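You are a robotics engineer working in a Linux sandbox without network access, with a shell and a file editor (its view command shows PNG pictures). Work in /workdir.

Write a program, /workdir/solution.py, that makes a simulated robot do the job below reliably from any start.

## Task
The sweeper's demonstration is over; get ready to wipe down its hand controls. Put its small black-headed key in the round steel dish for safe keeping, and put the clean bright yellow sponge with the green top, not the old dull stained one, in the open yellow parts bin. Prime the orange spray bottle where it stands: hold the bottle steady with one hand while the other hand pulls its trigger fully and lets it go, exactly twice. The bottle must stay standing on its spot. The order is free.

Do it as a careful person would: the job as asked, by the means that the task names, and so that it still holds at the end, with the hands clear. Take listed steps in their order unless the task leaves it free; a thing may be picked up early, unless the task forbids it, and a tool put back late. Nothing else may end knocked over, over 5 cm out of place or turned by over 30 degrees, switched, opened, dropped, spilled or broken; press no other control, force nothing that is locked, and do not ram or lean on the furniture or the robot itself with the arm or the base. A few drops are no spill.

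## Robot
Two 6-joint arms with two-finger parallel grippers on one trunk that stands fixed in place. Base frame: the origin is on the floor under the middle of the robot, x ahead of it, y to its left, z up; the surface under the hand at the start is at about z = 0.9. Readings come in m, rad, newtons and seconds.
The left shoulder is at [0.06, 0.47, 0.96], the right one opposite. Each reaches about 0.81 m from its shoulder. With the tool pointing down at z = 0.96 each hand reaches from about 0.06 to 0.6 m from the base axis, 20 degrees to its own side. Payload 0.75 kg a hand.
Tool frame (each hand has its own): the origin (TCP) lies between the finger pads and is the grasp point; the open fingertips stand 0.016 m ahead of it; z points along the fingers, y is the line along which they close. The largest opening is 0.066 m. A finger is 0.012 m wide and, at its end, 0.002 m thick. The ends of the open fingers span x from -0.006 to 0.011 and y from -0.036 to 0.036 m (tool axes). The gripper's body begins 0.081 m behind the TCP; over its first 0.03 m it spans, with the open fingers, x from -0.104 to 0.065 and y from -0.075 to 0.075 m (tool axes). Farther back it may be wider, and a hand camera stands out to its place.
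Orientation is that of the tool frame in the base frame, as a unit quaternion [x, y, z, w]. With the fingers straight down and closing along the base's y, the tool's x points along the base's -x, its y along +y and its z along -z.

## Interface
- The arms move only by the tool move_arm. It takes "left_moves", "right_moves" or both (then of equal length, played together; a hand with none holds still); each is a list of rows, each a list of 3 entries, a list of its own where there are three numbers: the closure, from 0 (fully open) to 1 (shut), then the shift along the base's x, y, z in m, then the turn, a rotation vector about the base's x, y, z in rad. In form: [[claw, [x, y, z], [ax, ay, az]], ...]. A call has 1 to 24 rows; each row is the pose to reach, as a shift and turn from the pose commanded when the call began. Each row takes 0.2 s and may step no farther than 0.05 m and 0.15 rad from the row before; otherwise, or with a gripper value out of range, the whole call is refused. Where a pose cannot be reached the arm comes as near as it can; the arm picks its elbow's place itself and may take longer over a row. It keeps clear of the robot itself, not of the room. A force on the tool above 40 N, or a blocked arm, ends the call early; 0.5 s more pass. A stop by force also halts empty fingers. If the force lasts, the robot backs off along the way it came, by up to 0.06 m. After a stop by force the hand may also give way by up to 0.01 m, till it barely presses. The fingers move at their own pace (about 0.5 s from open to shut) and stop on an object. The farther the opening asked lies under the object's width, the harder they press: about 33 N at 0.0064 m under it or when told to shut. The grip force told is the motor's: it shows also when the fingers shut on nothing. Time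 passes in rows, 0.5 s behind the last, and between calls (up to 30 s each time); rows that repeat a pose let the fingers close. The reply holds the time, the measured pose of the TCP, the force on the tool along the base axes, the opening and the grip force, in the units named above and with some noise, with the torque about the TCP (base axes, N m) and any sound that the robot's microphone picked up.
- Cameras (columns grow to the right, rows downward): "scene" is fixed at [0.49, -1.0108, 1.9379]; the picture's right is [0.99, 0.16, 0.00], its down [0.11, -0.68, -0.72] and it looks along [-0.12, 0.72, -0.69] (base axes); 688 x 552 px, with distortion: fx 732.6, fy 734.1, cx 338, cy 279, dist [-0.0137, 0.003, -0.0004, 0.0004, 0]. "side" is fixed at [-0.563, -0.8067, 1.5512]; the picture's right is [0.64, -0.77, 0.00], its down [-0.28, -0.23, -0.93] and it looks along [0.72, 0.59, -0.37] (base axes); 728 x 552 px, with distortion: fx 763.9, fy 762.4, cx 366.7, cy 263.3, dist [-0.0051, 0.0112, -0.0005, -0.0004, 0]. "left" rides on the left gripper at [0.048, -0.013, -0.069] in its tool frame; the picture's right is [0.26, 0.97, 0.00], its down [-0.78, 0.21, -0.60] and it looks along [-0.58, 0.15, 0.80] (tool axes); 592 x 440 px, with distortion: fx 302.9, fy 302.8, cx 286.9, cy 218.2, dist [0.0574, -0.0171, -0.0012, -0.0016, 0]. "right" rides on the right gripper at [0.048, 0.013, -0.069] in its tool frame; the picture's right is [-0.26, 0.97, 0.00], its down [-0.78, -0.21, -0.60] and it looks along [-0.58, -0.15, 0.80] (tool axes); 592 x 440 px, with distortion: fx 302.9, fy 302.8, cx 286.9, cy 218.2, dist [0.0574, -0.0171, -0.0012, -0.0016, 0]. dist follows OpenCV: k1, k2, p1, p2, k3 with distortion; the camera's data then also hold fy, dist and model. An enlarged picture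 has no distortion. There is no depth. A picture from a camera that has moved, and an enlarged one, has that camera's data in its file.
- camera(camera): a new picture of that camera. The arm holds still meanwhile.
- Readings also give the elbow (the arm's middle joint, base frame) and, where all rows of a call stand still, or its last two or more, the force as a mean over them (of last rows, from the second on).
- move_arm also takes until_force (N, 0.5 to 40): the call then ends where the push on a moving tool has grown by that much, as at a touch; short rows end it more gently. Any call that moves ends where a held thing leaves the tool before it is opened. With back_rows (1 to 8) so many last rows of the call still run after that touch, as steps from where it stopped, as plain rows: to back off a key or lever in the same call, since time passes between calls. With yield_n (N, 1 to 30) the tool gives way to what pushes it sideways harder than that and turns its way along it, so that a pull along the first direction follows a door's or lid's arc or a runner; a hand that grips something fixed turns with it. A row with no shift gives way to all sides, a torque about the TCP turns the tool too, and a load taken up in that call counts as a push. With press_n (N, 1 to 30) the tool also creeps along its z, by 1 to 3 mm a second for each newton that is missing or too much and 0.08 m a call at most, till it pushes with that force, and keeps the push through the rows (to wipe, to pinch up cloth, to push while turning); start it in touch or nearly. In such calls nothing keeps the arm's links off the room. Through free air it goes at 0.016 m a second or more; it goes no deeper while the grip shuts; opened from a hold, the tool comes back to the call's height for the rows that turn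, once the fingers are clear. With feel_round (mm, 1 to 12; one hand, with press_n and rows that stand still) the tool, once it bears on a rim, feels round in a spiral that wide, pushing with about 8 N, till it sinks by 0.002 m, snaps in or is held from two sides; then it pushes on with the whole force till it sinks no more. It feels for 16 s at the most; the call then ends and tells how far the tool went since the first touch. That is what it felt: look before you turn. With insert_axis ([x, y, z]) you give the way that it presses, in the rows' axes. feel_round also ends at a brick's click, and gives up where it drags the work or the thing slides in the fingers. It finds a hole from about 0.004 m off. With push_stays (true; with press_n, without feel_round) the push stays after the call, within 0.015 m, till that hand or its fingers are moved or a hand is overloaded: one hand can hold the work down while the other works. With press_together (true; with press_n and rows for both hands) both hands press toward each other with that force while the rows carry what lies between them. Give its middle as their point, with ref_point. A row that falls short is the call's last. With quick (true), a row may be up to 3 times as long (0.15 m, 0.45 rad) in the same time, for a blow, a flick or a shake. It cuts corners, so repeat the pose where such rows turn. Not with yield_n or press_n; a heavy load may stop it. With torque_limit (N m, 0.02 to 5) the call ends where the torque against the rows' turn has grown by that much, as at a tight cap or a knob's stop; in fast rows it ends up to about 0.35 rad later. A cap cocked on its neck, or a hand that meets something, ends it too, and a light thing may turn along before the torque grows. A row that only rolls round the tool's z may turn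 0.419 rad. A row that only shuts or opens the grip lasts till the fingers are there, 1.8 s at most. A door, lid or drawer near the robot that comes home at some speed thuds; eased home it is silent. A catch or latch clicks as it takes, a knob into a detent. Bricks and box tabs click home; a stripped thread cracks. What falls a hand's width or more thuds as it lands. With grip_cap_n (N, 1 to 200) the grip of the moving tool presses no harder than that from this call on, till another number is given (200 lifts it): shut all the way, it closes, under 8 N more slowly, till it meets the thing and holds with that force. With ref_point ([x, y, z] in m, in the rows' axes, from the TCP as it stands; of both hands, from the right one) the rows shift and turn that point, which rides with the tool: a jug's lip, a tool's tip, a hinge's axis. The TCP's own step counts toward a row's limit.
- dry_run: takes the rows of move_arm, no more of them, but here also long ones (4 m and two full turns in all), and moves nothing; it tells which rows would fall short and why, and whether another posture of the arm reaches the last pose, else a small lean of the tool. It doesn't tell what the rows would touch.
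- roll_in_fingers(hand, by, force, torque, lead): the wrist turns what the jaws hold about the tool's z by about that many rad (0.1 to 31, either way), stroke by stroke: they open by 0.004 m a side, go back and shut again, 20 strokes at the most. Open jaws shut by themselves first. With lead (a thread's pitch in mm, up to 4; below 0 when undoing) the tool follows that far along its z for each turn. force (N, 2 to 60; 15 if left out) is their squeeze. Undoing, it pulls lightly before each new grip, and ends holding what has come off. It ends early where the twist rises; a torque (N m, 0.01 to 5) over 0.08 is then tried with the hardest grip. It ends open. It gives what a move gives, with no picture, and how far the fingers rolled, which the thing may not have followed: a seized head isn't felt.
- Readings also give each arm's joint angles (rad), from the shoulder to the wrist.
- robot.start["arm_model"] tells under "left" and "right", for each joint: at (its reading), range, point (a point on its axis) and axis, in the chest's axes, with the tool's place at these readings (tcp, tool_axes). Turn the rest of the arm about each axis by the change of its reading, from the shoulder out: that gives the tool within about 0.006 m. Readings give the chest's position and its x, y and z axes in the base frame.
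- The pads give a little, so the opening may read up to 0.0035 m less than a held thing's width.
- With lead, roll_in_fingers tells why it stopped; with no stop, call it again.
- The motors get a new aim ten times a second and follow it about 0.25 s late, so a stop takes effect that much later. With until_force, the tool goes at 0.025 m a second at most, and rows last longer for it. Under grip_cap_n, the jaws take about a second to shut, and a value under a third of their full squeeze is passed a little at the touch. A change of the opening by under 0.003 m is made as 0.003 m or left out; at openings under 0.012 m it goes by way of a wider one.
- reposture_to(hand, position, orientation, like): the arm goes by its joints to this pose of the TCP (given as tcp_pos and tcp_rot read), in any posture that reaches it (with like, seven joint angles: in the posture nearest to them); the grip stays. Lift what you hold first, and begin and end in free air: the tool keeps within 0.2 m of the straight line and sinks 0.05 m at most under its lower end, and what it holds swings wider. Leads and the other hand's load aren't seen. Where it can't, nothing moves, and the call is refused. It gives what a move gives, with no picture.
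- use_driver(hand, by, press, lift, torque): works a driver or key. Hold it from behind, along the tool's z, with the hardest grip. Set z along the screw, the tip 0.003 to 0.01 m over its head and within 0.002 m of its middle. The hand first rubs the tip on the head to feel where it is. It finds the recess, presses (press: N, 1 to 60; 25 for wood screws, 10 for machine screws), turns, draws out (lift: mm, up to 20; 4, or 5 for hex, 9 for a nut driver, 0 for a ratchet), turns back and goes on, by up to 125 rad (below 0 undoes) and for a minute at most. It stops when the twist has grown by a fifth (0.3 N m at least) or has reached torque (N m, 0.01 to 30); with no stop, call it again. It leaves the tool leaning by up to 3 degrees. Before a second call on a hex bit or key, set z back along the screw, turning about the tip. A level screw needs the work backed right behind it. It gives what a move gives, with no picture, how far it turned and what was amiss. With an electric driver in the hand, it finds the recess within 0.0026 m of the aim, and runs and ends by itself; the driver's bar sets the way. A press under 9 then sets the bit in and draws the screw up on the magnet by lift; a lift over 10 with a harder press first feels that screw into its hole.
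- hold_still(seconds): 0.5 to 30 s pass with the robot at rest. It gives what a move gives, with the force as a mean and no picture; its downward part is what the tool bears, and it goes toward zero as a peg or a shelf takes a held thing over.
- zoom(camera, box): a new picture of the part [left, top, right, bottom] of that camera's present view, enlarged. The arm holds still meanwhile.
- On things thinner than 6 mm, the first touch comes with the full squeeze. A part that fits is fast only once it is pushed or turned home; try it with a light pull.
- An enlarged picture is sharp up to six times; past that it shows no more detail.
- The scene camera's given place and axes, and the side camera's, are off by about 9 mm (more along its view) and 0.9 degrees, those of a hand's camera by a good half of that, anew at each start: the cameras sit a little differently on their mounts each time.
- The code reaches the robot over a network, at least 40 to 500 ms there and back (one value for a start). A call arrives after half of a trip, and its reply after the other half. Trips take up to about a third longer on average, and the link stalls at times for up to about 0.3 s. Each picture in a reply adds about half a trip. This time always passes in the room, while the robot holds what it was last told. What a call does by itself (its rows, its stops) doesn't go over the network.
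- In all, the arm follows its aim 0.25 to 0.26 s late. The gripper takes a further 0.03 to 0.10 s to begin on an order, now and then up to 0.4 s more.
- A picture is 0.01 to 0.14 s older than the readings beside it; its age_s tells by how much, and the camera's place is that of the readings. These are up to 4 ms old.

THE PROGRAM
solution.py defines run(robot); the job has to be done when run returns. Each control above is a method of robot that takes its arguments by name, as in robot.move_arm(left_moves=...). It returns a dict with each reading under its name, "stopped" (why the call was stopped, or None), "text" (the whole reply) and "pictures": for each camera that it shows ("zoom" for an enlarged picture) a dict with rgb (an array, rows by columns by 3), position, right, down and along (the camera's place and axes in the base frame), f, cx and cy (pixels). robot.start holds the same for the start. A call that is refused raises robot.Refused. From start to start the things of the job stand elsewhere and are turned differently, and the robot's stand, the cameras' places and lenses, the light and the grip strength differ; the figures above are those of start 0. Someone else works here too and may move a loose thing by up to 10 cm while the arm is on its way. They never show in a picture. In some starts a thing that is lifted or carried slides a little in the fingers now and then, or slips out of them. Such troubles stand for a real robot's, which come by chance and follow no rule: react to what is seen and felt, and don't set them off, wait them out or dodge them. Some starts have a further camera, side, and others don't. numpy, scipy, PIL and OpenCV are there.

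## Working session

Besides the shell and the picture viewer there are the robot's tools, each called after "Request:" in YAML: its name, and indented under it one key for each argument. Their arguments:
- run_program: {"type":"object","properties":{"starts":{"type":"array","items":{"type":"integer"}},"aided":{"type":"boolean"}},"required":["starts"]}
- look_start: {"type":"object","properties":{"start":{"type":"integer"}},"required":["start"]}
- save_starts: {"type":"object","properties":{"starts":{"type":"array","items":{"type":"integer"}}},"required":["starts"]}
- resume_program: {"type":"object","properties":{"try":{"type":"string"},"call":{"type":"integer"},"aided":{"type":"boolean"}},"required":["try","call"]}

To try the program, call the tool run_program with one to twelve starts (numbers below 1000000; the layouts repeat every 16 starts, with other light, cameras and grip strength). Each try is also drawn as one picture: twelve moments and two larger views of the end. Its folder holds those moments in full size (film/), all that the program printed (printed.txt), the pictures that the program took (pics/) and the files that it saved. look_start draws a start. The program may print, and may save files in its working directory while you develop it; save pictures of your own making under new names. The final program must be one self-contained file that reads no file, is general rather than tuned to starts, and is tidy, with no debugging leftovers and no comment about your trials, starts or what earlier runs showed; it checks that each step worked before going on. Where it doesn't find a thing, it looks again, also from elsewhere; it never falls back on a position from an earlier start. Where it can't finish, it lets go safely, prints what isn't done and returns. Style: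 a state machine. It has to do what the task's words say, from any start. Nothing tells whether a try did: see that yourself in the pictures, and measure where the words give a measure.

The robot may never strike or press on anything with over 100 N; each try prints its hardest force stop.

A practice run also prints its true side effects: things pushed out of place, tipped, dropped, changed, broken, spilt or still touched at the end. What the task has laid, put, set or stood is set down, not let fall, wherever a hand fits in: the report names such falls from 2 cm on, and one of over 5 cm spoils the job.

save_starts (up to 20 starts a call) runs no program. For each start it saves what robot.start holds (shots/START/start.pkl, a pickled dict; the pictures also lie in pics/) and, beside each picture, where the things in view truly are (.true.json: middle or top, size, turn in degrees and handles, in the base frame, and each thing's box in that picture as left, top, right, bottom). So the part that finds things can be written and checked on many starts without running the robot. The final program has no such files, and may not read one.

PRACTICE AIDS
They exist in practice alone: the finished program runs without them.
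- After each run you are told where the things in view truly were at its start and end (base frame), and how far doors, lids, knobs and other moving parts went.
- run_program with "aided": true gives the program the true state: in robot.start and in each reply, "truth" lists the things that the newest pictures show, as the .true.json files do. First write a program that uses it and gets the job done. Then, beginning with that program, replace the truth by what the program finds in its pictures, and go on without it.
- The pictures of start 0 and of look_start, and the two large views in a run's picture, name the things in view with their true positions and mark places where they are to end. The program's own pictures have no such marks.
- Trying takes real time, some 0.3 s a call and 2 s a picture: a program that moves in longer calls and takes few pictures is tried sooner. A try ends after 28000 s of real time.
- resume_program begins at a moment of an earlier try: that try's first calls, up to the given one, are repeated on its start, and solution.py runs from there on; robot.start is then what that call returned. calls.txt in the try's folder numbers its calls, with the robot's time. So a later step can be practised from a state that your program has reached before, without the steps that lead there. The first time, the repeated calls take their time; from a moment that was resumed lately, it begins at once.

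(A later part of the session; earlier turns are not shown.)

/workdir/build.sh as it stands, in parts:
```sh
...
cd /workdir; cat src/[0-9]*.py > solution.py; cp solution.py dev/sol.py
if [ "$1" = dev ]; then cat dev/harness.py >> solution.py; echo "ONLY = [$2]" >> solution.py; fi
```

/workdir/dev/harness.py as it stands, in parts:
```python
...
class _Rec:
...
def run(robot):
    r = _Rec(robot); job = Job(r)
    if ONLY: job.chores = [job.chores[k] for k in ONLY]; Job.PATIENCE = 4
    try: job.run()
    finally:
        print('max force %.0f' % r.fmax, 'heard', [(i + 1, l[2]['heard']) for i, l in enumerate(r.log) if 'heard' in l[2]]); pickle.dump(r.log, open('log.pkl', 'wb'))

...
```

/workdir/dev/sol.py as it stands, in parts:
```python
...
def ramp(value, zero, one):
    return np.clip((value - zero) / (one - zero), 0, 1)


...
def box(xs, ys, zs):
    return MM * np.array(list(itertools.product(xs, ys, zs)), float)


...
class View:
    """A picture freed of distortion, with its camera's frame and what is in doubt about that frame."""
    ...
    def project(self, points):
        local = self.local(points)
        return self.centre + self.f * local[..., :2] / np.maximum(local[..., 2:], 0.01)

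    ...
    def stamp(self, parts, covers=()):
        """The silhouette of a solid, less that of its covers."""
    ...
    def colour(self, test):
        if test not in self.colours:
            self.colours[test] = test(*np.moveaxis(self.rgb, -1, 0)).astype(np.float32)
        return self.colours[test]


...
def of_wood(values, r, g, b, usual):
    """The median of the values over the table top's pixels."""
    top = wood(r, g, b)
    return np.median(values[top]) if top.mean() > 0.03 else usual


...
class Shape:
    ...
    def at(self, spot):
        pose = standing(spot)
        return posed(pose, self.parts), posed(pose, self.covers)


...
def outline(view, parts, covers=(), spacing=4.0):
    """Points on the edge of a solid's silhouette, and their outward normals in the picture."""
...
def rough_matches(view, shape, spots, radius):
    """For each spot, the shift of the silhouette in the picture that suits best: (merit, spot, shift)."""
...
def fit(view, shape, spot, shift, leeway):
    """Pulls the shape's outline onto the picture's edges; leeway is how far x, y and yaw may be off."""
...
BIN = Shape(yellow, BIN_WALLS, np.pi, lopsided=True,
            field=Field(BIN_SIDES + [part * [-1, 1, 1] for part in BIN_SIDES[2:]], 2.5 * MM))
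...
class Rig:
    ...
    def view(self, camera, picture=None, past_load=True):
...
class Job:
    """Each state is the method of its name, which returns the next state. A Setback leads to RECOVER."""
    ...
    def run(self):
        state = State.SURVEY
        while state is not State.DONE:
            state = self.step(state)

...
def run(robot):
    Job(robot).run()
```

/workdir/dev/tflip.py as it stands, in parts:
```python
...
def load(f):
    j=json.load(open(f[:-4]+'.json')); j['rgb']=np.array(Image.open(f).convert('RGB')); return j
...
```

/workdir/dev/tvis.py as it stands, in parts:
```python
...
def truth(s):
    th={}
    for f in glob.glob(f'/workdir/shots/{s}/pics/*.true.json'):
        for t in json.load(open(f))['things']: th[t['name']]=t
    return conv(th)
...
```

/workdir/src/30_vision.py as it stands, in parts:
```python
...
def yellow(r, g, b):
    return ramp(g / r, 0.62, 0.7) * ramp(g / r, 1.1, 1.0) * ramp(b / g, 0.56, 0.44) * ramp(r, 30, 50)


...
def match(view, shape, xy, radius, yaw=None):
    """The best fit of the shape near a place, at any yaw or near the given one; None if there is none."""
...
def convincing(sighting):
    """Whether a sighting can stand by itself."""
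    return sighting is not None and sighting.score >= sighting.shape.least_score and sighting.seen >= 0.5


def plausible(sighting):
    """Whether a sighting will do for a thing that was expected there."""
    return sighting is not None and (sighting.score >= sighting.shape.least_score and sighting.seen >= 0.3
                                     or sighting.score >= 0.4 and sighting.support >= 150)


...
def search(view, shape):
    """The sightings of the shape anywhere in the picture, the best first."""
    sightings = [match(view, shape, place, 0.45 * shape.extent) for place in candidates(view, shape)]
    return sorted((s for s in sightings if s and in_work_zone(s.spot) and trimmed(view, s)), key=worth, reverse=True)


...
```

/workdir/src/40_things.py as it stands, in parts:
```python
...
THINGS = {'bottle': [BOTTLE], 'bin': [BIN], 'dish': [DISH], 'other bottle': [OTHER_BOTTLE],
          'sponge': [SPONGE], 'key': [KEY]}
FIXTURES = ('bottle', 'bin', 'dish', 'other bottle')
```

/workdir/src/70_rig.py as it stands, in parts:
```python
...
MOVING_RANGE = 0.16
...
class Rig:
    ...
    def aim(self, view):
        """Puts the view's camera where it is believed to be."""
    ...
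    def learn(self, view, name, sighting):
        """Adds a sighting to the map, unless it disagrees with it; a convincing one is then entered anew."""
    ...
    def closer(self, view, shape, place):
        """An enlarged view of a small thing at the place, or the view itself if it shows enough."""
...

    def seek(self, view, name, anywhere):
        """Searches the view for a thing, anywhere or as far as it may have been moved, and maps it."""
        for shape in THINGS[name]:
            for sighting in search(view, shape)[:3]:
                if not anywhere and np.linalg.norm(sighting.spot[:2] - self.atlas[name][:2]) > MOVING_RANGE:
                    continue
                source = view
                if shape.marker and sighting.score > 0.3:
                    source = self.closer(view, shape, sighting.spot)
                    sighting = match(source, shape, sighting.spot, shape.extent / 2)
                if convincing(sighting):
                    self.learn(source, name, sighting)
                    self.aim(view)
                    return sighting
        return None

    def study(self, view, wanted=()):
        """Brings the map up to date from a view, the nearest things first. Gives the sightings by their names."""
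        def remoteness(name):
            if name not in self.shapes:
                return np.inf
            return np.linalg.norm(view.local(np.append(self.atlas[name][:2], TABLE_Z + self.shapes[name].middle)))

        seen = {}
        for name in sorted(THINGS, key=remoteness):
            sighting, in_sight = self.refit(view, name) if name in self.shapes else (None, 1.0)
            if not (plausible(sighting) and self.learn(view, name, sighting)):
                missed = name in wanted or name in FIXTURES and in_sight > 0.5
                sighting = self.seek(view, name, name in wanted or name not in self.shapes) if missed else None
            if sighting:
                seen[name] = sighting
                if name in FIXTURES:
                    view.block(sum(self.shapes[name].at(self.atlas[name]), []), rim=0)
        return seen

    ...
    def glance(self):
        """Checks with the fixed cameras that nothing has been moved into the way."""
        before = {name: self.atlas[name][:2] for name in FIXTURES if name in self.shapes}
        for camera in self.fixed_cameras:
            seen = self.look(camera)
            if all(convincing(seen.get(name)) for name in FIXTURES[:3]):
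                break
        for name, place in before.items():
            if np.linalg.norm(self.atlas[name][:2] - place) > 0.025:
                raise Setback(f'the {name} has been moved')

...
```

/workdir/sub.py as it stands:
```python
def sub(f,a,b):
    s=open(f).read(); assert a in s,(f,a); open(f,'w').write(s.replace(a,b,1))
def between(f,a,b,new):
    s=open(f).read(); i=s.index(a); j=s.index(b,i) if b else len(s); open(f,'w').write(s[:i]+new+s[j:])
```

View /tmp/m.png

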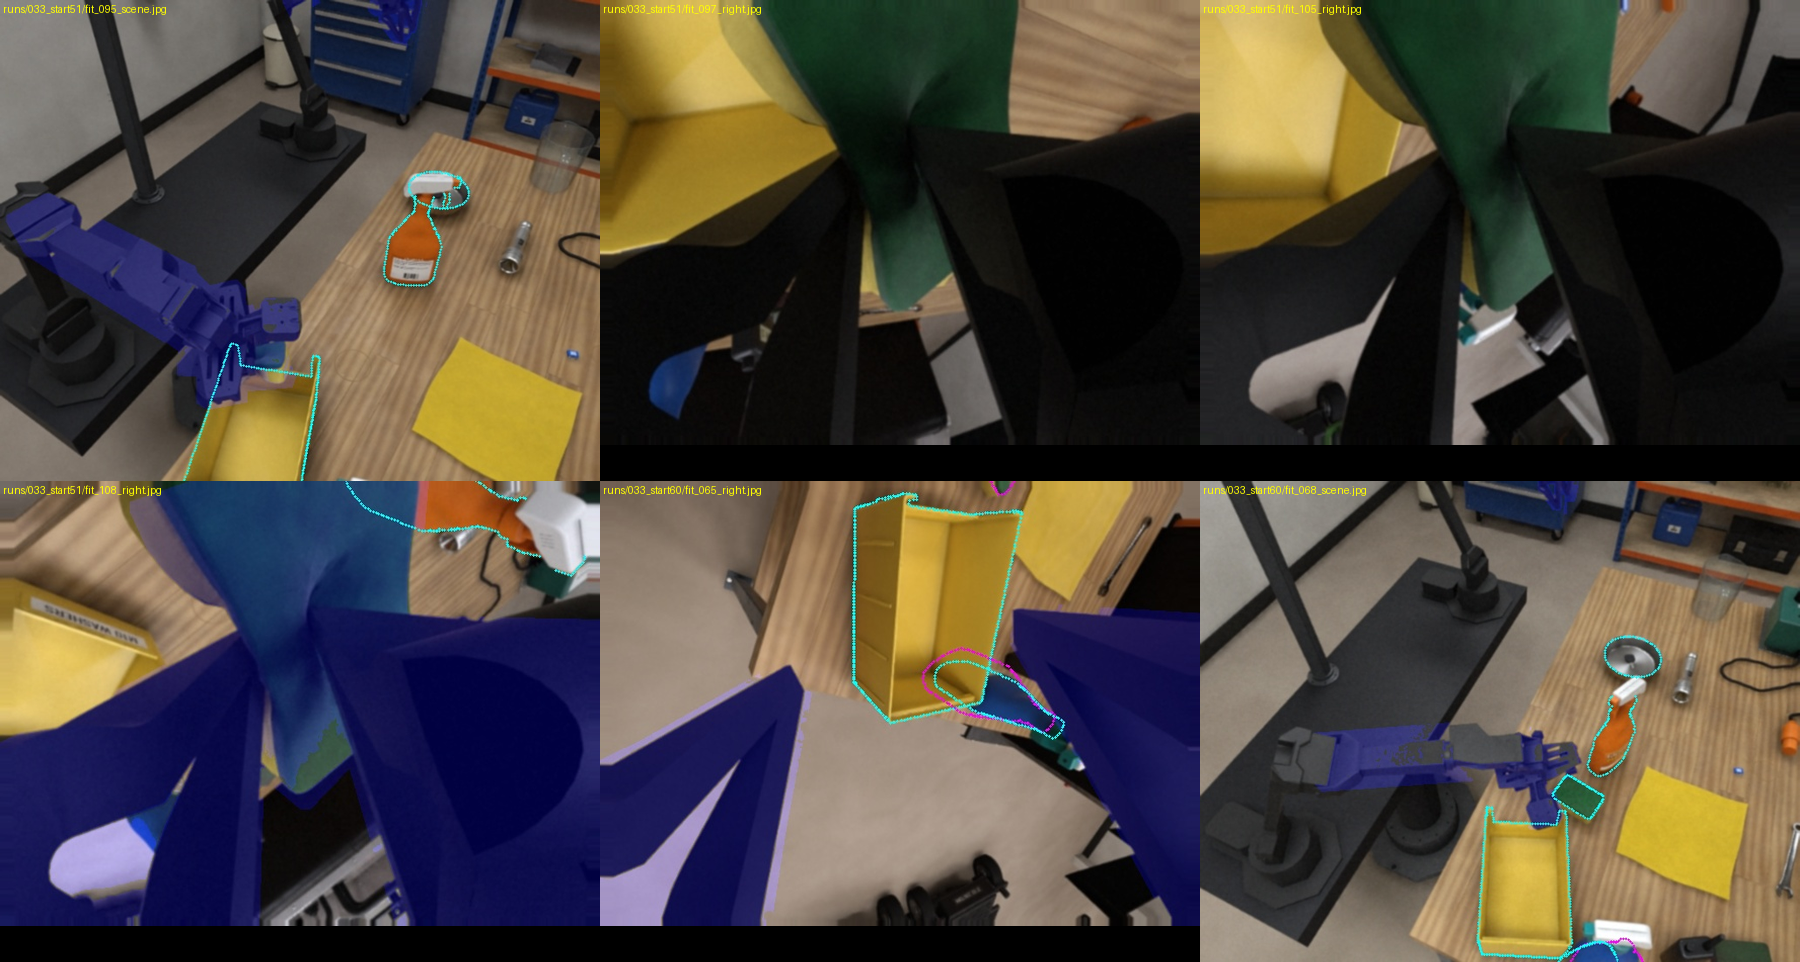

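```bash
cd /workdir && ls runs/033_start51/pics | sed -n '1,14p'; ls runs/033_start51/pics | wc -l; cat runs/033_start51/pics/000_scene.json; head -12 runs/033_start51/calls.txt | cut -c1-150; ls dev; cat dev/fakebot.py | head -40; cat dev/pic.py
```

```text
000_left.json
000_left.png
000_right.json
000_right.png
000_scene.json
000_scene.png
000_side.json
000_side.png
002_left.json
002_left.png
004_left.json
004_left.png
006_right.json
006_right.png
426
{"position": [0.749, -0.712, 1.7155], "right": [0.8512, 0.5249, 0.0], "down": [0.3637, -0.5897, -0.7211], "along": [-0.3785, 0.6137, -0.6929], "f": 586.8, "cx": 338.0, "cy": 279.0, "fy": 588.0, "dist": [-0.0137, 0.003, -0.0004, 0.0004, 0], "model": "radial", "age_s": 0.055}1 1.8 s move_arm
2 1.9 s camera
3 3.3 s move_arm
4 3.4 s camera
5 4.7 s move_arm
6 4.9 s camera
7 6.2 s move_arm
8 6.3 s camera
9 6.6 s camera
10 9.8 s move_arm
11 9.9 s camera
12 10.3 s camera
__pycache__
armfit.py
core.py
errands_straddle.py
errs.py
exp_grip.py
exp_noside.py
exp_scoop.py
fakebot.py
fitbottle.py
fitfinger.py
harness.py
kin.py
lag.py
lag2.py
pic.py
rect.py
replay.py
shapes.py
sol.py
sp.py
sysid.py
sysid2.py
tfar.py
tflip.py
tglint.py
tkey.py
tlean.py
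tplan.py
trake.py
trand.py
tscoop.py
tvis.py
"""kinematic stand-in: follows rows exactly, no pictures"""
from sol import *
import pickle
from tvis import truth,SHP
class Fake:
    Refused=KeyError
    def __init__(s,n):
        s.start=pickle.load(open(f'/workdir/shots/{n}/start.pkl','rb'))
def rig_for(n):
    rig=Rig(Fake(n)); T=truth(n)
    for k,sp in T.items():
        name='other bottle' if k=='blue' else k
        rig.shapes[name]=SHP[k]; rig.atlas.put(name,sp,(.002,.002,.01))
    for h in rig.hands.values():
        def follow(path,openings=None,h=h,**o): h.reading=np.array(path[-1]); h.rows=len(path)
        h.follow=follow
    return rig,T
if __name__=='__main__':
    import time
    for n in range(16):
        t=time.time(); rig,T=rig_for(n); h=rig.hands['right']; s=T['sponge']; d=s[:2]-SHOULDER['right'][:2]
        q=rig.vantage(h,np.append(s[:2],0.92),0.22); h.travel(q)
        print(n,'reach %.3f'%np.linalg.norm(d),'long axis vs radial %.0f'%(wrap(s[2]-np.arctan2(d[1],d[0]),np.pi)/DEG),q.round(2),h.rows,'%.1fs'%(time.time()-t))
import json,glob,pickle
from sol import *
from PIL import Image
def load(run,call):
    """the picture that the program took at this call"""
    log=pickle.load(open(f'/workdir/runs/{run}/log.pkl','rb'))
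    n,k,r=log[call-1]; cam=k['camera']
    files=sorted(glob.glob(f'/workdir/runs/{run}/pics/*_{cam}.png'))[1:]
    idx=[i for i,l in enumerate(log) if l[0]=='camera' and l[1]['camera']==cam].index(call-1)
    assert len(files)==len([l for l in log if l[0]=='camera' and l[1]['camera']==cam]),len(files)
    d=json.load(open(files[idx][:-3]+'json')); d['rgb']=np.array(Image.open(files[idx]).convert('RGB'))
    return d
```

```bash
cd /workdir && cat dev/replay.py | head -30; ls runs/033_start51/pics | grep png | sed -n '5,20p' | tr '\n' ' '; python -c "
import pickle
l=pickle.load(open('runs/033_start51/log.pkl','rb')); print([(i+1,x[0],x[1].get('camera')) for i,x in enumerate(l[:20])]); print(l[1][2].keys()); print(l[0][2].keys())"; ls shots | tr '\n' ' '
```

```text
import sys,pickle,time
from sol import *
from tvis import conv,SHP
class Fake:
    Refused=KeyError
    def __init__(s,start): s.start=start
def draw(v,items,w=370):
    im=np.clip(v.rgb,0,255).astype(np.uint8); im[v.blocked>0]//=2; im[v.blocked>0,2]+=60
    for g in items:
        P,n=outline(v,*g.shape.at(g.spot),2)
        for p in v.project(P): cv2.circle(im,tuple(int(x) for x in np.rint(p)),1,(0,255,255) if accepted(g,0.3) else (255,0,255),-1)
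    return cv2.resize(im,(w,int(w*.75)),interpolation=cv2.INTER_AREA)
def sheet(ims,path,cols=4):
    ims=list(ims)
    while len(ims)%cols: ims.append(ims[0]*0)
    cv2.imwrite(path,np.vstack([np.hstack(ims[i:i+cols]) for i in range(0,len(ims),cols)])[...,::-1])
if __name__=='__main__':
    start,log=pickle.load(open(sys.argv[1]+'/log.pkl','rb')); T=conv({t['name']:t for t in start['truth']}); rig=Rig(Fake(start)); cal={s:[] for s in SHOULDER}; ims=[]; data=[]
    for cam in rig.fixed_cameras:
        v=rig.view(cam,start['pictures'][cam])
        for n,sh in SHP.items():
            g=search(v,sh)
            if accepted(g) and n!='key': rig.learn(v,n,g)
        print(cam,{n:((rig.atlas[n]-T[n])[:2]*1000).round().tolist() for n in rig.shapes if n in T})
    rig.atlas.put('key',T['key'],(.02,.02,.2)); rig.shapes['key']=KEY
    for n,k,r in log:
        if n!='camera':
            for h in rig.hands.values(): h.note(r)
            continue
        side=k['camera']; h=rig.hands[side]; pic=r['pictures'][side]
002_left.png 004_left.png 006_right.png 009_right.png 010_scene.png 012_scene.png 013_left.png 015_scene.png 016_left.png 017_left.png 018_scene.png 019_zoom.png 021_scene.png 022_left.png 023_zoom.png 025_scene.png [(1, 'move_arm', None), (2, 'camera', 'left'), (3, 'move_arm', None), (4, 'camera', 'left'), (5, 'move_arm', None), (6, 'camera', 'right'), (7, 'move_arm', None), (8, 'camera', 'right'), (9, 'camera', 'scene'), (10, 'move_arm', None), (11, 'camera', 'scene'), (12, 'camera', 'left'), (13, 'move_arm', None), (14, 'camera', 'scene'), (15, 'camera', 'left'), (16, 'camera', 'left'), (17, 'camera', 'scene'), (18, 'zoom', 'scene'), (19, 'move_arm', None), (20, 'camera', 'scene')]
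dict_keys(['stopped', 'text', 'taken', 'truth'])
dict_keys(['stopped', 'text', 'clock', 'left_tcp_pos', 'left_tcp_rot', 'left_force', 'left_mean force', 'left_torque', 'left_gripper_width', 'left_grip_force', 'left_joint angles', 'left_elbow', 'right_tcp_pos', 'right_tcp_rot', 'right_force', 'right_mean force', 'right_torque', 'right_gripper_width', 'right_grip_force', 'right_joint angles', 'right_elbow', "left joints allow a turn about the tool's z of", 'chest position', 'chest axes', 'truth'])
0 1 10 11 12 13 14 15 2 3 4 5 6 7 8 9 
```

```bash
cd /workdir && cat > dev/rerun.py <<'EOF'
"""replays a try's replies into its own program (or the current one) up to a call"""
import json,glob,pickle,os,sys,types,numpy as np
from PIL import Image
class Stop(BaseException): pass
def pic(f):
    d=json.load(open(f[:-3]+'json')); d['rgb']=np.array(Image.open(f).convert('RGB')); return d
class Replay:
    Refused=KeyError
    def __init__(s,run,stop):
        D=f'/workdir/runs/{run}'; s.log=pickle.load(open(D+'/log.pkl','rb')); s.stop=stop; s.n=0
        fs=sorted(glob.glob(D+'/pics/*.png')); first=[f for f in fs if os.path.basename(f)[:3]=='000']
        s.files=[f for f in fs if f not in first]
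        s.start=dict(s.log[0][2]); s.start['left_gripper_width']=0.066
        if os.path.exists(D+'/start.pkl'): s.start=pickle.load(open(D+'/start.pkl','rb'))
        order=['scene','side','left','right']; used={l[1].get('camera') for l in s.log}|{'scene'}
        s.start['pictures']={c:pic(f'{D}/pics/000_{c}.png') for c in order if os.path.exists(f'{D}/fit_000_{c}.jpg') or c in('left','right')}
    def __getattr__(s,name):
        def f(**k):
            if s.n>=s.stop: raise Stop
            n,kk,r=s.log[s.n]; s.n+=1; r=dict(r)
            assert n==name and kk.get('camera')==k.get('camera'),(s.n,n,name,k.get('camera'))
            if n in('camera','zoom'):
                fn=s.files.pop(0); r['pictures']={fn[:-4].split('_')[-1]:pic(fn)}; s.picture=list(r['pictures'].values())[0]
            return r
        return f
def rerun(run,stop,own=True):
    src=open(f'/workdir/runs/{run}/solution.py' if own else '/workdir/dev/sol.py').read().split('# ================= development')[0]
    m=types.ModuleType('m'); sys.modules['m']=m; exec(compile(src,'sol','exec'),m.__dict__)
    r=Replay(run,stop); job=m.Job(r)
    try: job.run()
    except Stop: pass
    return m,job,r
EOF
python - <<'EOF'
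from sub import *
sub('dev/harness.py',"    r = _Rec(robot); job = Job(r)\n","    r = _Rec(robot); job = Job(r); pickle.dump({k: v for k, v in robot.start.items() if k != 'pictures'}, open('start.pkl', 'wb'))\n")
EOF
cd dev && cat > /tmp/t.py <<'EOF'
import sys; sys.path.insert(0,'/workdir/dev')
from rerun import *
m,job,r=rerun('033_start51',108); rig=job.rig
v=rig.view('right',r.picture); print(rig.atlas['bin'])
sh=m.BIN; sp=rig.atlas['bin']
ms=m.rough_matches(v,sh,[sp,sp+[0,0,np.pi]],0.03); print(ms)
for me,s,shift in ms: print(m.fit(v,sh,s,shift,(.03,.03,.12)))
im=v.rgb.clip(0,255).astype(np.uint8); im[v.blocked>0,2]|=64
import cv2
for p in v.project(m.outline(v,*sh.at(sp),3)[0]): cv2.circle(im,tuple(int(x) for x in p),1,(255,0,255),-1)
Image.fromarray(np.hstack([im,np.repeat((v.colour(m.yellow)*255).astype(np.uint8)[...,None],3,2)])).save('/tmp/m.png')
EOF
time python /tmp/t.py
```

```text
FIND: the bin has been moved
[ 0.50044063 -0.44958536  1.94495139]
[(np.float64(0.014922943009557772), array([ 0.50044063, -0.44958536,  1.94495139]), array([-3.91169425,  0.        ])), (np.float64(0.01672725290668254), array([ 0.50044063, -0.44958536,  5.08654404]), array([-3.91169425,  0.        ]))]
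Sighting(shape=Shape(colour=<function yellow at 0x7f3c9e1c7d80>, parts=[array([[-0.1175, -0.071 ,  0.125 ],
       [-0.1175, -0.075 ,  0.125 ],
       [ 0.1175, -0.071 ,  0.125 ],
       [ 0.1175, -0.075 ,  0.125 ],
       [-0.114 , -0.068 ,  0.    ],
       [-0.114 , -0.071 ,  0.    ],
       [ 0.114 , -0.068 ,  0.    ],
       [ 0.114 , -0.071 ,  0.    ]]), array([[-0.1175,  0.071 ,  0.125 ],
       [-0.1175,  0.075 ,  0.125 ],
       [ 0.1175,  0.071 ,  0.125 ],
       [ 0.1175,  0.075 ,  0.125 ],
       [-0.114 ,  0.068 ,  0.    ],
       [-0.114 ,  0.071 ,  0.    ],
       [ 0.114 ,  0.068 ,  0.    ],
       [ 0.114 ,  0.071 ,  0.    ]]), array([[-0.1175, -0.075 ,  0.125 ],
       [-0.1175,  0.075 ,  0.125 ],
       [-0.113 , -0.075 ,  0.125 ],
       [-0.113 ,  0.075 ,  0.125 ],
       [-0.114 , -0.071 ,  0.    ],
       [-0.114 ,  0.071 ,  0.    ],
       [-0.111 , -0.071 ,  0.    ],
       [-0.111 ,  0.071 ,  0.    ]]), array([[ 0.112, -0.073,  0.065],
       [ 0.112,  0.073,  0.065],
       [ 0.116, -0.073,  0.065],
       [ 0.116,  0.073,  0.065],
       [ 0.111, -0.071,  0.   ],
       [ 0.111,  0.071,  0.   ],
       [ 0.114, -0.071,  0.   ],
       [ 0.114,  0.071,  0.   ]]), array([[-0.114, -0.071,  0.   ],
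       [-0.114, -0.071,  0.004],
       [-0.114,  0.071,  0.   ],
       [-0.114,  0.071,  0.004],
       [ 0.114, -0.071,  0.   ],
       [ 0.114, -0.071,  0.004],
       [ 0.114,  0.071,  0.   ],
       [ 0.114,  0.071,  0.004]]), array([[-0.117, -0.073,  0.112],
       [-0.117, -0.073,  0.121],
       [-0.117,  0.073,  0.112],
       [-0.117,  0.073,  0.121],
       [-0.102, -0.073,  0.112],
       [-0.102, -0.073,  0.121],
       [-0.102,  0.073,  0.112],
       [-0.102,  0.073,  0.121]]), array([[ 0.114 , -0.074 ,  0.065 ],
       [ 0.114 , -0.074 ,  0.125 ],
       [ 0.114 , -0.063 ,  0.065 ],
       [ 0.114 , -0.063 ,  0.125 ],
       [ 0.1175, -0.074 ,  0.065 ],
       [ 0.1175, -0.074 ,  0.125 ],
       [ 0.1175, -0.063 ,  0.065 ],
       [ 0.1175, -0.063 ,  0.125 ]]), array([[0.114 , 0.063 , 0.065 ],
       [0.114 , 0.063 , 0.125 ],
       [0.114 , 0.074 , 0.065 ],
       [0.114 , 0.074 , 0.125 ],
       [0.1175, 0.063 , 0.065 ],
       [0.1175, 0.063 , 0.125 ],
       [0.1175, 0.074 , 0.065 ],
       [0.1175, 0.074 , 0.125 ]])], period=3.141592653589793, covers=(), marker=None, trim=None, field=<m.Field object at 0x7f3c9e143c50>, lopsided=True, least_fill=0.8, least_score=0.6), spot=array([ 4.97891501e-01, -4.51933073e-01,  1.93749369e+00, -2.56595941e-04,
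        8.48860347e-04, -2.81269341e-04]), information=array([[ 4.27389147e+05, -7.58593869e+05, -1.38104159e+03,
         3.91906743e+05,  3.55936334e+04,  1.93377580e+04],
       [-7.58593869e+05,  3.02576294e+06, -1.63713040e+04,
        -1.06311910e+06, -1.30983243e+05, -3.84136450e+04],
       [-1.38104159e+03, -1.63713040e+04,  4.45050027e+03,
         2.82001158e+03,  2.57252241e-01,  1.53148657e+03],
       [ 3.91906743e+05, -1.06311910e+06,  2.82001158e+03,
         4.39826977e+05,  4.75098931e+04,  1.86262483e+04],
       [ 3.55936334e+04, -1.30983243e+05,  2.57252241e-01,
         4.75098931e+04,  6.04844918e+03,  1.47721753e+03],
       [ 1.93377580e+04, -3.84136450e+04,  1.53148657e+03,
         1.86262483e+04,  1.47721753e+03,  1.47828790e+03]]), pull=array([-2.83236698, -2.60857175, -0.51789521, -0.05707713,  3.54941022,
       -0.81746322]), score=np.float64(0.20191313134811859), seen=np.float64(0.2692307692307692), support=np.float64(360.0))
Sighting(shape=Shape(colour=<function yellow at 0x7f3c9e1c7d80>, parts=[array([[-0.1175, -0.071 ,  0.125 ],
       [-0.1175, -0.075 ,  0.125 ],
       [ 0.1175, -0.071 ,  0.125 ],
       [ 0.1175, -0.075 ,  0.125 ],
       [-0.114 , -0.068 ,  0.    ],
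       [-0.114 , -0.071 ,  0.    ],
       [ 0.114 , -0.068 ,  0.    ],
       [ 0.114 , -0.071 ,  0.    ]]), array([[-0.1175,  0.071 ,  0.125 ],
       [-0.1175,  0.075 ,  0.125 ],
       [ 0.1175,  0.071 ,  0.125 ],
       [ 0.1175,  0.075 ,  0.125 ],
       [-0.114 ,  0.068 ,  0.    ],
       [-0.114 ,  0.071 ,  0.    ],
       [ 0.114 ,  0.068 ,  0.    ],
       [ 0.114 ,  0.071 ,  0.    ]]), array([[-0.1175, -0.075 ,  0.125 ],
       [-0.1175,  0.075 ,  0.125 ],
       [-0.113 , -0.075 ,  0.125 ],
       [-0.113 ,  0.075 ,  0.125 ],
       [-0.114 , -0.071 ,  0.    ],
       [-0.114 ,  0.071 ,  0.    ],
       [-0.111 , -0.071 ,  0.    ],
       [-0.111 ,  0.071 ,  0.    ]]), array([[ 0.112, -0.073,  0.065],
       [ 0.112,  0.073,  0.065],
       [ 0.116, -0.073,  0.065],
       [ 0.116,  0.073,  0.065],
       [ 0.111, -0.071,  0.   ],
       [ 0.111,  0.071,  0.   ],
       [ 0.114, -0.071,  0.   ],
       [ 0.114,  0.071,  0.   ]]), array([[-0.114, -0.071,  0.   ],
       [-0.114, -0.071,  0.004],
       [-0.114,  0.071,  0.   ],
       [-0.114,  0.071,  0.004],
       [ 0.114, -0.071,  0.   ],
       [ 0.114, -0.071,  0.004],
       [ 0.114,  0.071,  0.   ],
       [ 0.114,  0.071,  0.004]]), array([[-0.117, -0.073,  0.112],
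       [-0.117, -0.073,  0.121],
       [-0.117,  0.073,  0.112],
       [-0.117,  0.073,  0.121],
       [-0.102, -0.073,  0.112],
       [-0.102, -0.073,  0.121],
       [-0.102,  0.073,  0.112],
       [-0.102,  0.073,  0.121]]), array([[ 0.114 , -0.074 ,  0.065 ],
       [ 0.114 , -0.074 ,  0.125 ],
       [ 0.114 , -0.063 ,  0.065 ],
       [ 0.114 , -0.063 ,  0.125 ],
       [ 0.1175, -0.074 ,  0.065 ],
       [ 0.1175, -0.074 ,  0.125 ],
       [ 0.1175, -0.063 ,  0.065 ],
       [ 0.1175, -0.063 ,  0.125 ]]), array([[0.114 , 0.063 , 0.065 ],
       [0.114 , 0.063 , 0.125 ],
       [0.114 , 0.074 , 0.065 ],
       [0.114 , 0.074 , 0.125 ],
       [0.1175, 0.063 , 0.065 ],
       [0.1175, 0.063 , 0.125 ],
       [0.1175, 0.074 , 0.065 ],
       [0.1175, 0.074 , 0.125 ]])], period=3.141592653589793, covers=(), marker=None, trim=None, field=<m.Field object at 0x7f3c9e143c50>, lopsided=True, least_fill=0.8, least_score=0.6), spot=array([ 4.97854062e-01, -4.51985548e-01,  5.07932672e+00, -3.51362872e-04,
        1.06051284e-03, -4.96406767e-04]), information=array([[ 4.34923274e+05, -7.33831511e+05, -2.74026720e+03,
         3.90065286e+05,  3.32973554e+04,  1.96619875e+04],
       [-7.33831511e+05,  3.07773689e+06, -1.52327459e+04,
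        -1.06088329e+06, -1.36857495e+05, -3.51868893e+04],
       [-2.74026720e+03, -1.52327459e+04,  4.49652272e+03,
         1.88953397e+03,  3.94657729e+01,  1.46894713e+03],
       [ 3.90065286e+05, -1.06088329e+06,  1.88953397e+03,
         4.38006218e+05,  4.75255747e+04,  1.80745127e+04],
       [ 3.32973554e+04, -1.36857495e+05,  3.94657729e+01,
         4.75255747e+04,  6.45296836e+03,  1.27352285e+03],
       [ 1.96619875e+04, -3.51868893e+04,  1.46894713e+03,
         1.80745127e+04,  1.27352285e+03,  1.49998205e+03]]), pull=array([-2.87396633, -2.66687689, -0.50120255, -0.93205139,  4.11106734,
       -1.63957263]), score=np.float64(0.20543117715899228), seen=np.float64(0.26158940397350994), support=np.float64(375.0))
real	0m15.622s
user	0m14.329s
sys	0m0.436s
```

View /tmp/m.png

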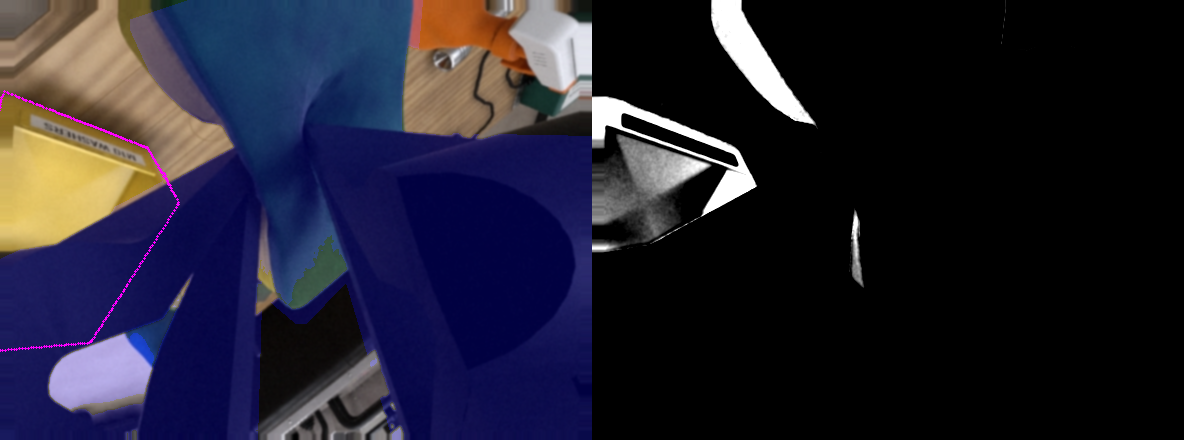

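```bash
cd /workdir/dev && sed -n 1,25p tvis.py && cat > /tmp/t.py <<'EOF'
import sys; sys.path.insert(0,'/workdir/dev')
from rerun import pic
from sol import *
from tvis import truth
import glob,re,pickle
from PIL import Image
H=np.zeros((2,100,100)); seen=set(); data=[]
for d in sorted(glob.glob('/workdir/runs/0[23]*_start*'))[::-1]:
    n=int(d.split('start')[1])
    if n in seen: continue
    seen.add(n); T=truth(n%16)
    for cam in ('right','scene'):
        v=View(pic(f'{d}/pics/000_{cam}.png')); s=v.stamp(BIN.at(T['bin'])[0]); k=41 if cam=='right' else 25
        inside=cv2.erode(s,np.ones((k,k),np.uint8))>0
        table=v.stamp([box((400,750),(-450,450),[900,901])])>cv2.dilate(s,np.ones((k,k),np.uint8))
        r,g,b=np.moveaxis(v.rgb,-1,0); ok=r>60
        data.append((n,cam,v.rgb[::2,::2].astype(np.float16),(inside&ok)[::2,::2],(table&ok)[::2,::2]))
        for i,m in enumerate((inside&ok,table&ok)):
            H[i]+=np.histogram2d((b/g)[m],(g/r)[m],100,[[0.1,1.1],[0.6,1.1]])[0]/max(m.sum(),3000)
        if cam=='right' and (inside&ok).sum()>500: print(n,'%.2f'%(v.colour(yellow)[inside&ok]>.5).mean(),'wood g/r %.2f b/g %.2f'%(of_wood(g/r,r,g,b,0),of_wood(b/g,r,g,b,0)),end=' | ')
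pickle.dump(data,open('/tmp/bincol.pkl','wb'))
im=np.zeros((100,100,3)); im[...,0]=np.log1p(H[0]*2000); im[...,1]=im[...,2]=np.log1p(H[1]*2000); im=(im/im.max((0,1))*255).astype(np.uint8)
im=cv2.resize(im,(800,800),interpolation=0)
for k in range(0,800,80):
    im[k]=90; cv2.putText(im,'%.1f'%(0.1+k/800),(2,k+12),0,.45,(255,255,0)); im[:,k]=90; cv2.putText(im,'%.2f'%(0.6+k/1600),(k+2,790),0,.45,(255,255,0))
Image.fromarray(im).save('/tmp/m.png')
EOF
python /tmp/t.py
```

```text
import sys,pickle,json,glob,time
from sol import *
def truth(s):
    th={}
    for f in glob.glob(f'/workdir/shots/{s}/pics/*.true.json'):
        for t in json.load(open(f))['things']: th[t['name']]=t
    return conv(th)
def conv(th):
    o={}
    if 'degreaser spray' in th:
        b=th['degreaser spray']; y=(b['yaw']+180)*DEG; o['bottle']=np.array([b['centre'][0]-.003*np.cos(y),b['centre'][1]-.003*np.sin(y),y])
    if 'sweeper key' in th:
        b=th['sweeper key']; y=(b['yaw']+90)*DEG; o['key']=np.array([b['centre'][0]-.013*np.cos(y),b['centre'][1]-.013*np.sin(y),y])
    if 'steel parts dish' in th: o['dish']=np.array([*th['steel parts dish']['centre'][:2],0])
    if 'parts bin' in th: b=th['parts bin']; o['bin']=np.array([*b['centre'][:2],(b['yaw']-90)*DEG])
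    if 'sponge' in th:
        b=th['sponge']; c=np.array(b['corners'])[:,:2]; u=max([c[1]-c[0],c[2]-c[1]],key=np.linalg.norm); o['sponge']=np.array([*b['centre'][:2],np.arctan2(u[1],u[0])])
    if 'glass cleaner spray trigger' in th: b=th['glass cleaner spray trigger']; o['blue']=np.array([b['centre'][0]+.037,b['centre'][1]+.013,20*DEG])
    return o
SHP=dict(bottle=BOTTLE,key=KEY,dish=DISH,sponge=SPONGE,bin=BIN,blue=OTHER_BOTTLE)
if __name__=='__main__':
    for s in map(int,sys.argv[1:]):
        d=pickle.load(open(f'/workdir/shots/{s}/start.pkl','rb')); tr=truth(s)
        for cam in('scene','side'):
            if cam not in d['pictures']: continue
60 0.99 wood g/r 0.75 b/g 0.67 | 56 0.97 wood g/r 0.74 b/g 0.67 | 53 1.00 wood g/r 0.79 b/g 0.68 | 51 1.00 wood g/r 0.80 b/g 0.73 | 50 1.00 wood g/r 0.79 b/g 0.75 | 46 1.00 wood g/r 0.80 b/g 0.74 | 45 1.00 wood g/r 0.81 b/g 0.72 | 44 0.99 wood g/r 0.76 b/g 0.69 | 43 0.90 wood g/r 0.79 b/g 0.71 | 42 0.92 wood g/r 0.80 b/g 0.71 | 41 1.00 wood g/r 0.82 b/g 0.73 | 40 0.99 wood g/r 0.80 b/g 0.70 | 39 1.00 wood g/r 0.78 b/g 0.71 | 38 1.00 wood g/r 0.79 b/g 0.71 | 36 1.00 wood g/r 0.80 b/g 0.72 | 35 0.99 wood g/r 0.78 b/g 0.70 | 34 1.00 wood g/r 0.81 b/g 0.76 | 33 1.00 wood g/r 0.79 b/g 0.74 | 32 1.00 wood g/r 0.77 b/g 0.71 | 9 1.00 wood g/r 0.73 b/g 0.69 | 14 1.00 wood g/r 0.78 b/g 0.73 | 0 1.00 wood g/r 0.81 b/g 0.72 | 30 1.00 wood g/r 0.81 b/g 0.72 | 29 1.00 wood g/r 0.81 b/g 0.70 | 28 1.00 wood g/r 0.80 b/g 0.70 | 26 0.90 wood g/r 0.79 b/g 0.71 | 25 1.00 wood g/r 0.79 b/g 0.70 | 24 0.99 wood g/r 0.78 b/g 0.73 | 23 1.00 wood g/r 0.76 b/g 0.69 | 21 1.00 wood g/r 0.80 b/g 0.72 | 20 0.96 wood g/r 0.78 b/g 0.70 | 18 1.00 wood g/r 0.83 b/g 0.76 | 17 0.99 wood g/r 0.80 b/g 0.73 | 16 1.00 wood g/r 0.80 b/g 0.74 | 6 1.00 wood g/r 0.80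 b/g 0.70 | 47 1.00 wood g/r 0.78 b/g 0.70 | 22 1.00 wood g/r 0.79 b/g 0.69 | 15 1.00 wood g/r 0.81 b/g 0.73 | 31 0.99 wood g/r 0.77 b/g 0.69 | 3 1.00 wood g/r 0.76 b/g 0.71 | 27 0.97 wood g/r 0.77 b/g 0.71 | 2 0.99 wood g/r 0.80 b/g 0.73 | 1 1.00 wood g/r 0.81 b/g 0.78 | 13 1.00 wood g/r 0.81 b/g 0.74 | 12 1.00 wood g/r 0.78 b/g 0.70 | 11 0.77 wood g/r 0.80 b/g 0.71 | 10 0.89 wood g/r 0.80 b/g 0.71 | 7 1.00 wood g/r 0.79 b/g 0.72 | 5 1.00 wood g/r 0.80 b/g 0.71 | Traceback (most recent call last):
  File "/tmp/t.py", line 13, in <module>
    v=View(pic(f'{d}/pics/000_{cam}.png')); s=v.stamp(BIN.at(T['bin'])[0]); k=41 if cam=='right' else 25
           ~~~^^^^^^^^^^^^^^^^^^^^^^^^^^^
  File "/workdir/dev/rerun.py", line 6, in pic
    d=json.load(open(f[:-3]+'json')); d['rgb']=np.array(Image.open(f).convert('RGB')); return d
                ~~~~^^^^^^^^^^^^^^^
FileNotFoundError: [Errno 2] No such file or directory: '/workdir/runs/023_start4/pics/000_right.json'
```

View /tmp/m.png

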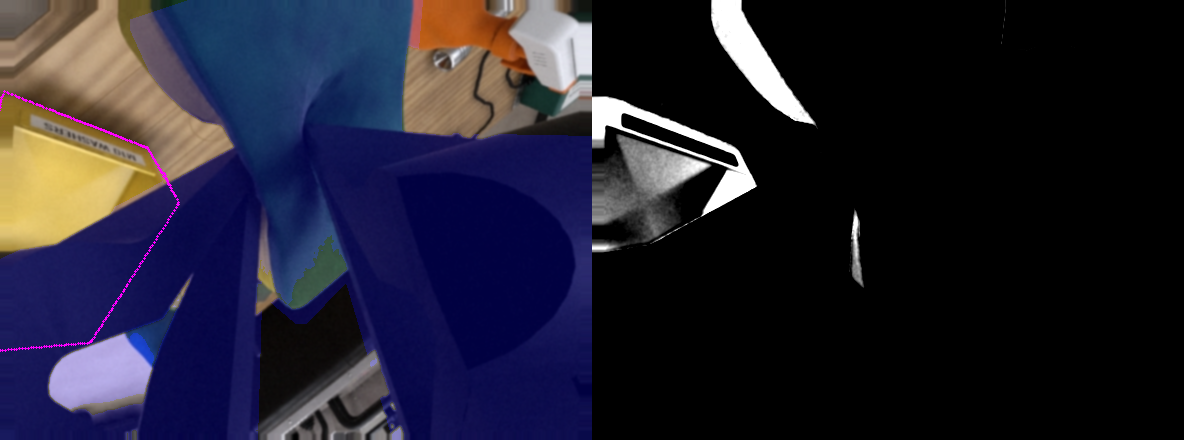

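```bash
cd /workdir/dev && cat > /tmp/t.py <<'EOF'
import sys; sys.path.insert(0,'/workdir/dev')
from rerun import pic
from sol import *
from tvis import truth
import glob,re,pickle
from PIL import Image
H=np.zeros((2,100,100)); data=[]
for d in sorted(glob.glob('/workdir/runs/03[023]_start*')):
    n=int(d.split('start')[1]); T=truth(n%16)
    if 'bin has been' in open(d+'/printed.txt').read(): continue
    for f in sorted(glob.glob(d+'/pics/*_right.png'))[::2]+[d+'/pics/000_scene.png']:
        v=View(pic(f)); s=v.stamp(BIN.at(T['bin'])[0]); k=61 if 'right' in f else 25
        inside=cv2.erode(s,np.ones((k,k),np.uint8))>0
        table=v.stamp([box((x,x+50),(y,y+50),[900,901]) for x in range(400,750,50) for y in range(-450,450,50)])>cv2.dilate(s,np.ones((k,k),np.uint8))
        r,g,b=np.moveaxis(v.rgb,-1,0); ok=r>60
        data.append((f,v.rgb[::3,::3].astype(np.float16),(inside&ok)[::3,::3],(table&ok)[::3,::3]))
        for i,m in enumerate((inside&ok,table&ok)):
            H[i]+=np.histogram2d((b/g)[m],(g/r)[m],100,[[0.1,1.1],[0.6,1.1]])[0]/max(m.sum(),3000)
pickle.dump(data,open('/tmp/bincol.pkl','wb')); print(len(data))
im=np.zeros((100,100,3)); im[...,0]=np.log1p(H[0]*100); im[...,1]=im[...,2]=np.log1p(H[1]*100); im=(im/im.max((0,1))*255).astype(np.uint8)
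im=cv2.resize(im,(800,800),interpolation=0)
for k in range(0,800,80):
    im[k]=90; cv2.putText(im,'%.1f'%(0.1+k/800),(2,k+12),0,.45,(255,255,0)); im[:,k]=90; cv2.putText(im,'%.2f'%(0.6+k/1600),(k+2,790),0,.45,(255,255,0))
Image.fromarray(im).save('/tmp/m2.png')
EOF
python /tmp/t.py
```

```text
347
```

View /tmp/m2.png

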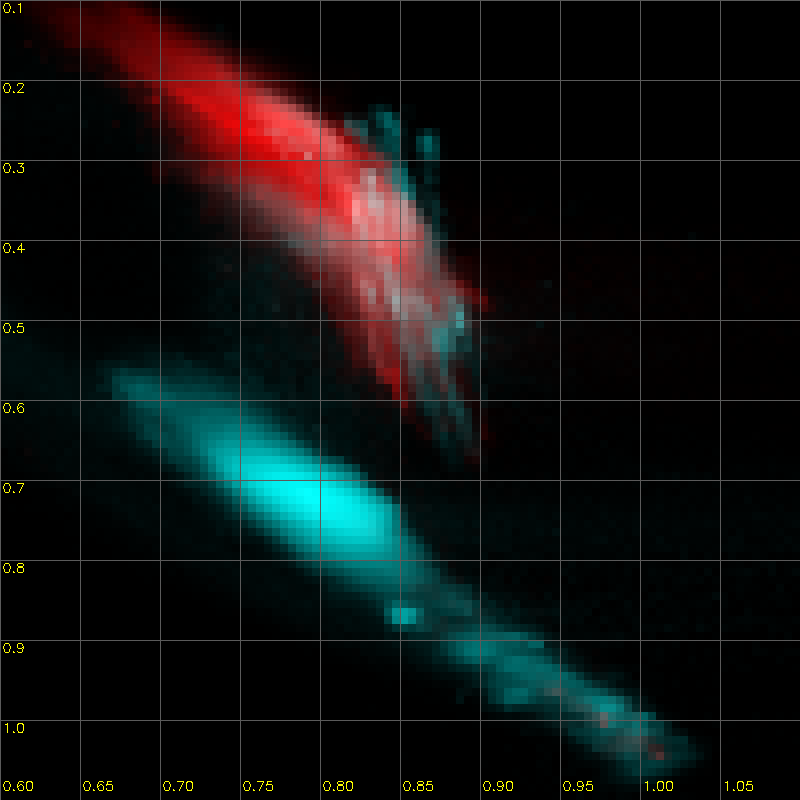

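```bash
cd /workdir && python - <<'EOF'
from sub import *
f='src/30_vision.py'
sub(f,"""    return ramp(g / r, 0.62, 0.7) * ramp(g / r, 1.1, 1.0) * ramp(b / g, 0.56, 0.44) * ramp(r, 30, 50)
""","""    \"\"\"Yellow plastic, from its shadows to its pale glare.\"\"\"
    hue = ramp(g / r, 0.62, 0.7) * ramp(g / r, 1.05, 0.95)
    return hue * ramp(1.3 * g / r - b / g, 0.39, 0.49) * ramp(b / g, 0.76, 0.68) * ramp(r, 30, 50)
""")
sub(f,"""    \"\"\"Whether a sighting can stand by itself.\"\"\"
    return sighting is not None and sighting.score >= sighting.shape.least_score and sighting.seen >= 0.5
""","""    \"\"\"Whether a sighting can stand by itself. The less of it is in sight, the better it has to fit.\"\"\"
    return (sighting is not None and sighting.seen >= 0.33
            and sighting.score >= sighting.shape.least_score + max(0.5 - sighting.seen, 0))
""")
f='src/40_things.py'
sub(f,"FIXTURES = ('bottle', 'bin', 'dish', 'other bottle')","LANDMARKS = ('bottle', 'bin', 'dish')\nFIXTURES = (*LANDMARKS, 'other bottle')")
f='src/70_rig.py'
between(f,"    def seek(self, view","    def study(self",'''    def seek(self, view, name, within=np.inf, to_beat=0.0):
        """Searches the view for a thing, within that distance of where it is mapped, and maps it anew."""
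        for sighting in search(view, THINGS[name])[:3]:
            if name in self.atlas and np.linalg.norm(sighting.spot[:2] - self.atlas[name][:2]) > within:
                continue
            source = view
            if sighting.shape.marker and sighting.score > 0.3:
                source = self.closer(view, sighting.shape, sighting.spot)
                sighting = match(source, sighting.shape, sighting.spot, sighting.shape.extent / 2)
            if convincing(sighting) and sighting.score > to_beat:
                self.learn(source, name, sighting)
                self.aim(view)
                return sighting
        return None

''')
sub(f,"""            if not (plausible(sighting) and self.learn(view, name, sighting)):
                missed = name in wanted or name in FIXTURES and in_sight > 0.5
                sighting = self.seek(view, name, name in wanted or name not in self.shapes) if missed else None
""","""            if not (plausible(sighting) and self.learn(view, name, sighting)):
                if name in wanted:
                    sighting = self.seek(view, name)
                elif name in FIXTURES and in_sight > 0.5:
                    sighting = self.seek(view, name, MOVING_RANGE, sighting.score + 0.2 if sighting else 0.0)
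                else:
                    sighting = None
""")
sub(f,"for name in FIXTURES if name in self.shapes}","for name in LANDMARKS if name in self.shapes}")
sub(f,"for name in FIXTURES[:3]):","for name in LANDMARKS):")
EOF
grep -n "shapes" src/*.py; cat sub.py
```

```text
src/10_geometry.py:3:Things are found by fitting their known shapes to the outlines of their colours in the pictures. The fixed
src/10_geometry.py:53:    pose = np.zeros(np.broadcast_shapes(rotation.shape[:-2], origin.shape[:-1]) + (4, 4))
src/30_vision.py:152:# ---------------------------------------------------------------- fitting shapes to pictures
src/40_things.py:49:# The shapes in which each thing may be found.
src/70_rig.py:26:        self.shapes = {}        # of the things that are mapped
src/70_rig.py:82:            if limit == np.inf or self.shapes.get(name) is not shape:
src/70_rig.py:83:                self.shapes[name] = shape
src/70_rig.py:94:        self.shapes.pop(name, None)
src/70_rig.py:102:        solids = [(shape.field, self.frame_of(name)) for name, shape in self.shapes.items()
src/70_rig.py:111:        shape, spot = self.shapes[name], self.atlas[name]
src/70_rig.py:147:            if name not in self.shapes:
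src/70_rig.py:149:            return np.linalg.norm(view.local(np.append(self.atlas[name][:2], TABLE_Z + self.shapes[name].middle)))
src/70_rig.py:153:            sighting, in_sight = self.refit(view, name) if name in self.shapes else (None, 1.0)
src/70_rig.py:164:                    view.block(sum(self.shapes[name].at(self.atlas[name]), []), rim=0)
src/70_rig.py:172:        before = {name: self.atlas[name][:2] for name in LANDMARKS if name in self.shapes}
src/70_rig.py:216:            shape, before = self.shapes[name], self.atlas[name]
src/70_rig.py:226:        if name in self.shapes and self.visit(hand, name):
src/80_errands.py:37:        radius = 15 + self.rig.shapes[self.thing].extent / 2 / MM
src/90_job.py:54:            rig.study(rig.view(camera, rig.robot.start['pictures'][camera]), {'sponge'} - set(rig.shapes))
src/90_job.py:79:        if 'bottle' not in rig.shapes:
def sub(f,a,b):
    s=open(f).read(); assert a in s,(f,a); open(f,'w').write(s.replace(a,b,1))
def between(f,a,b,new):
    s=open(f).read(); i=s.index(a); j=s.index(b,i) if b else len(s); open(f,'w').write(s[:i]+new+s[j:])
```

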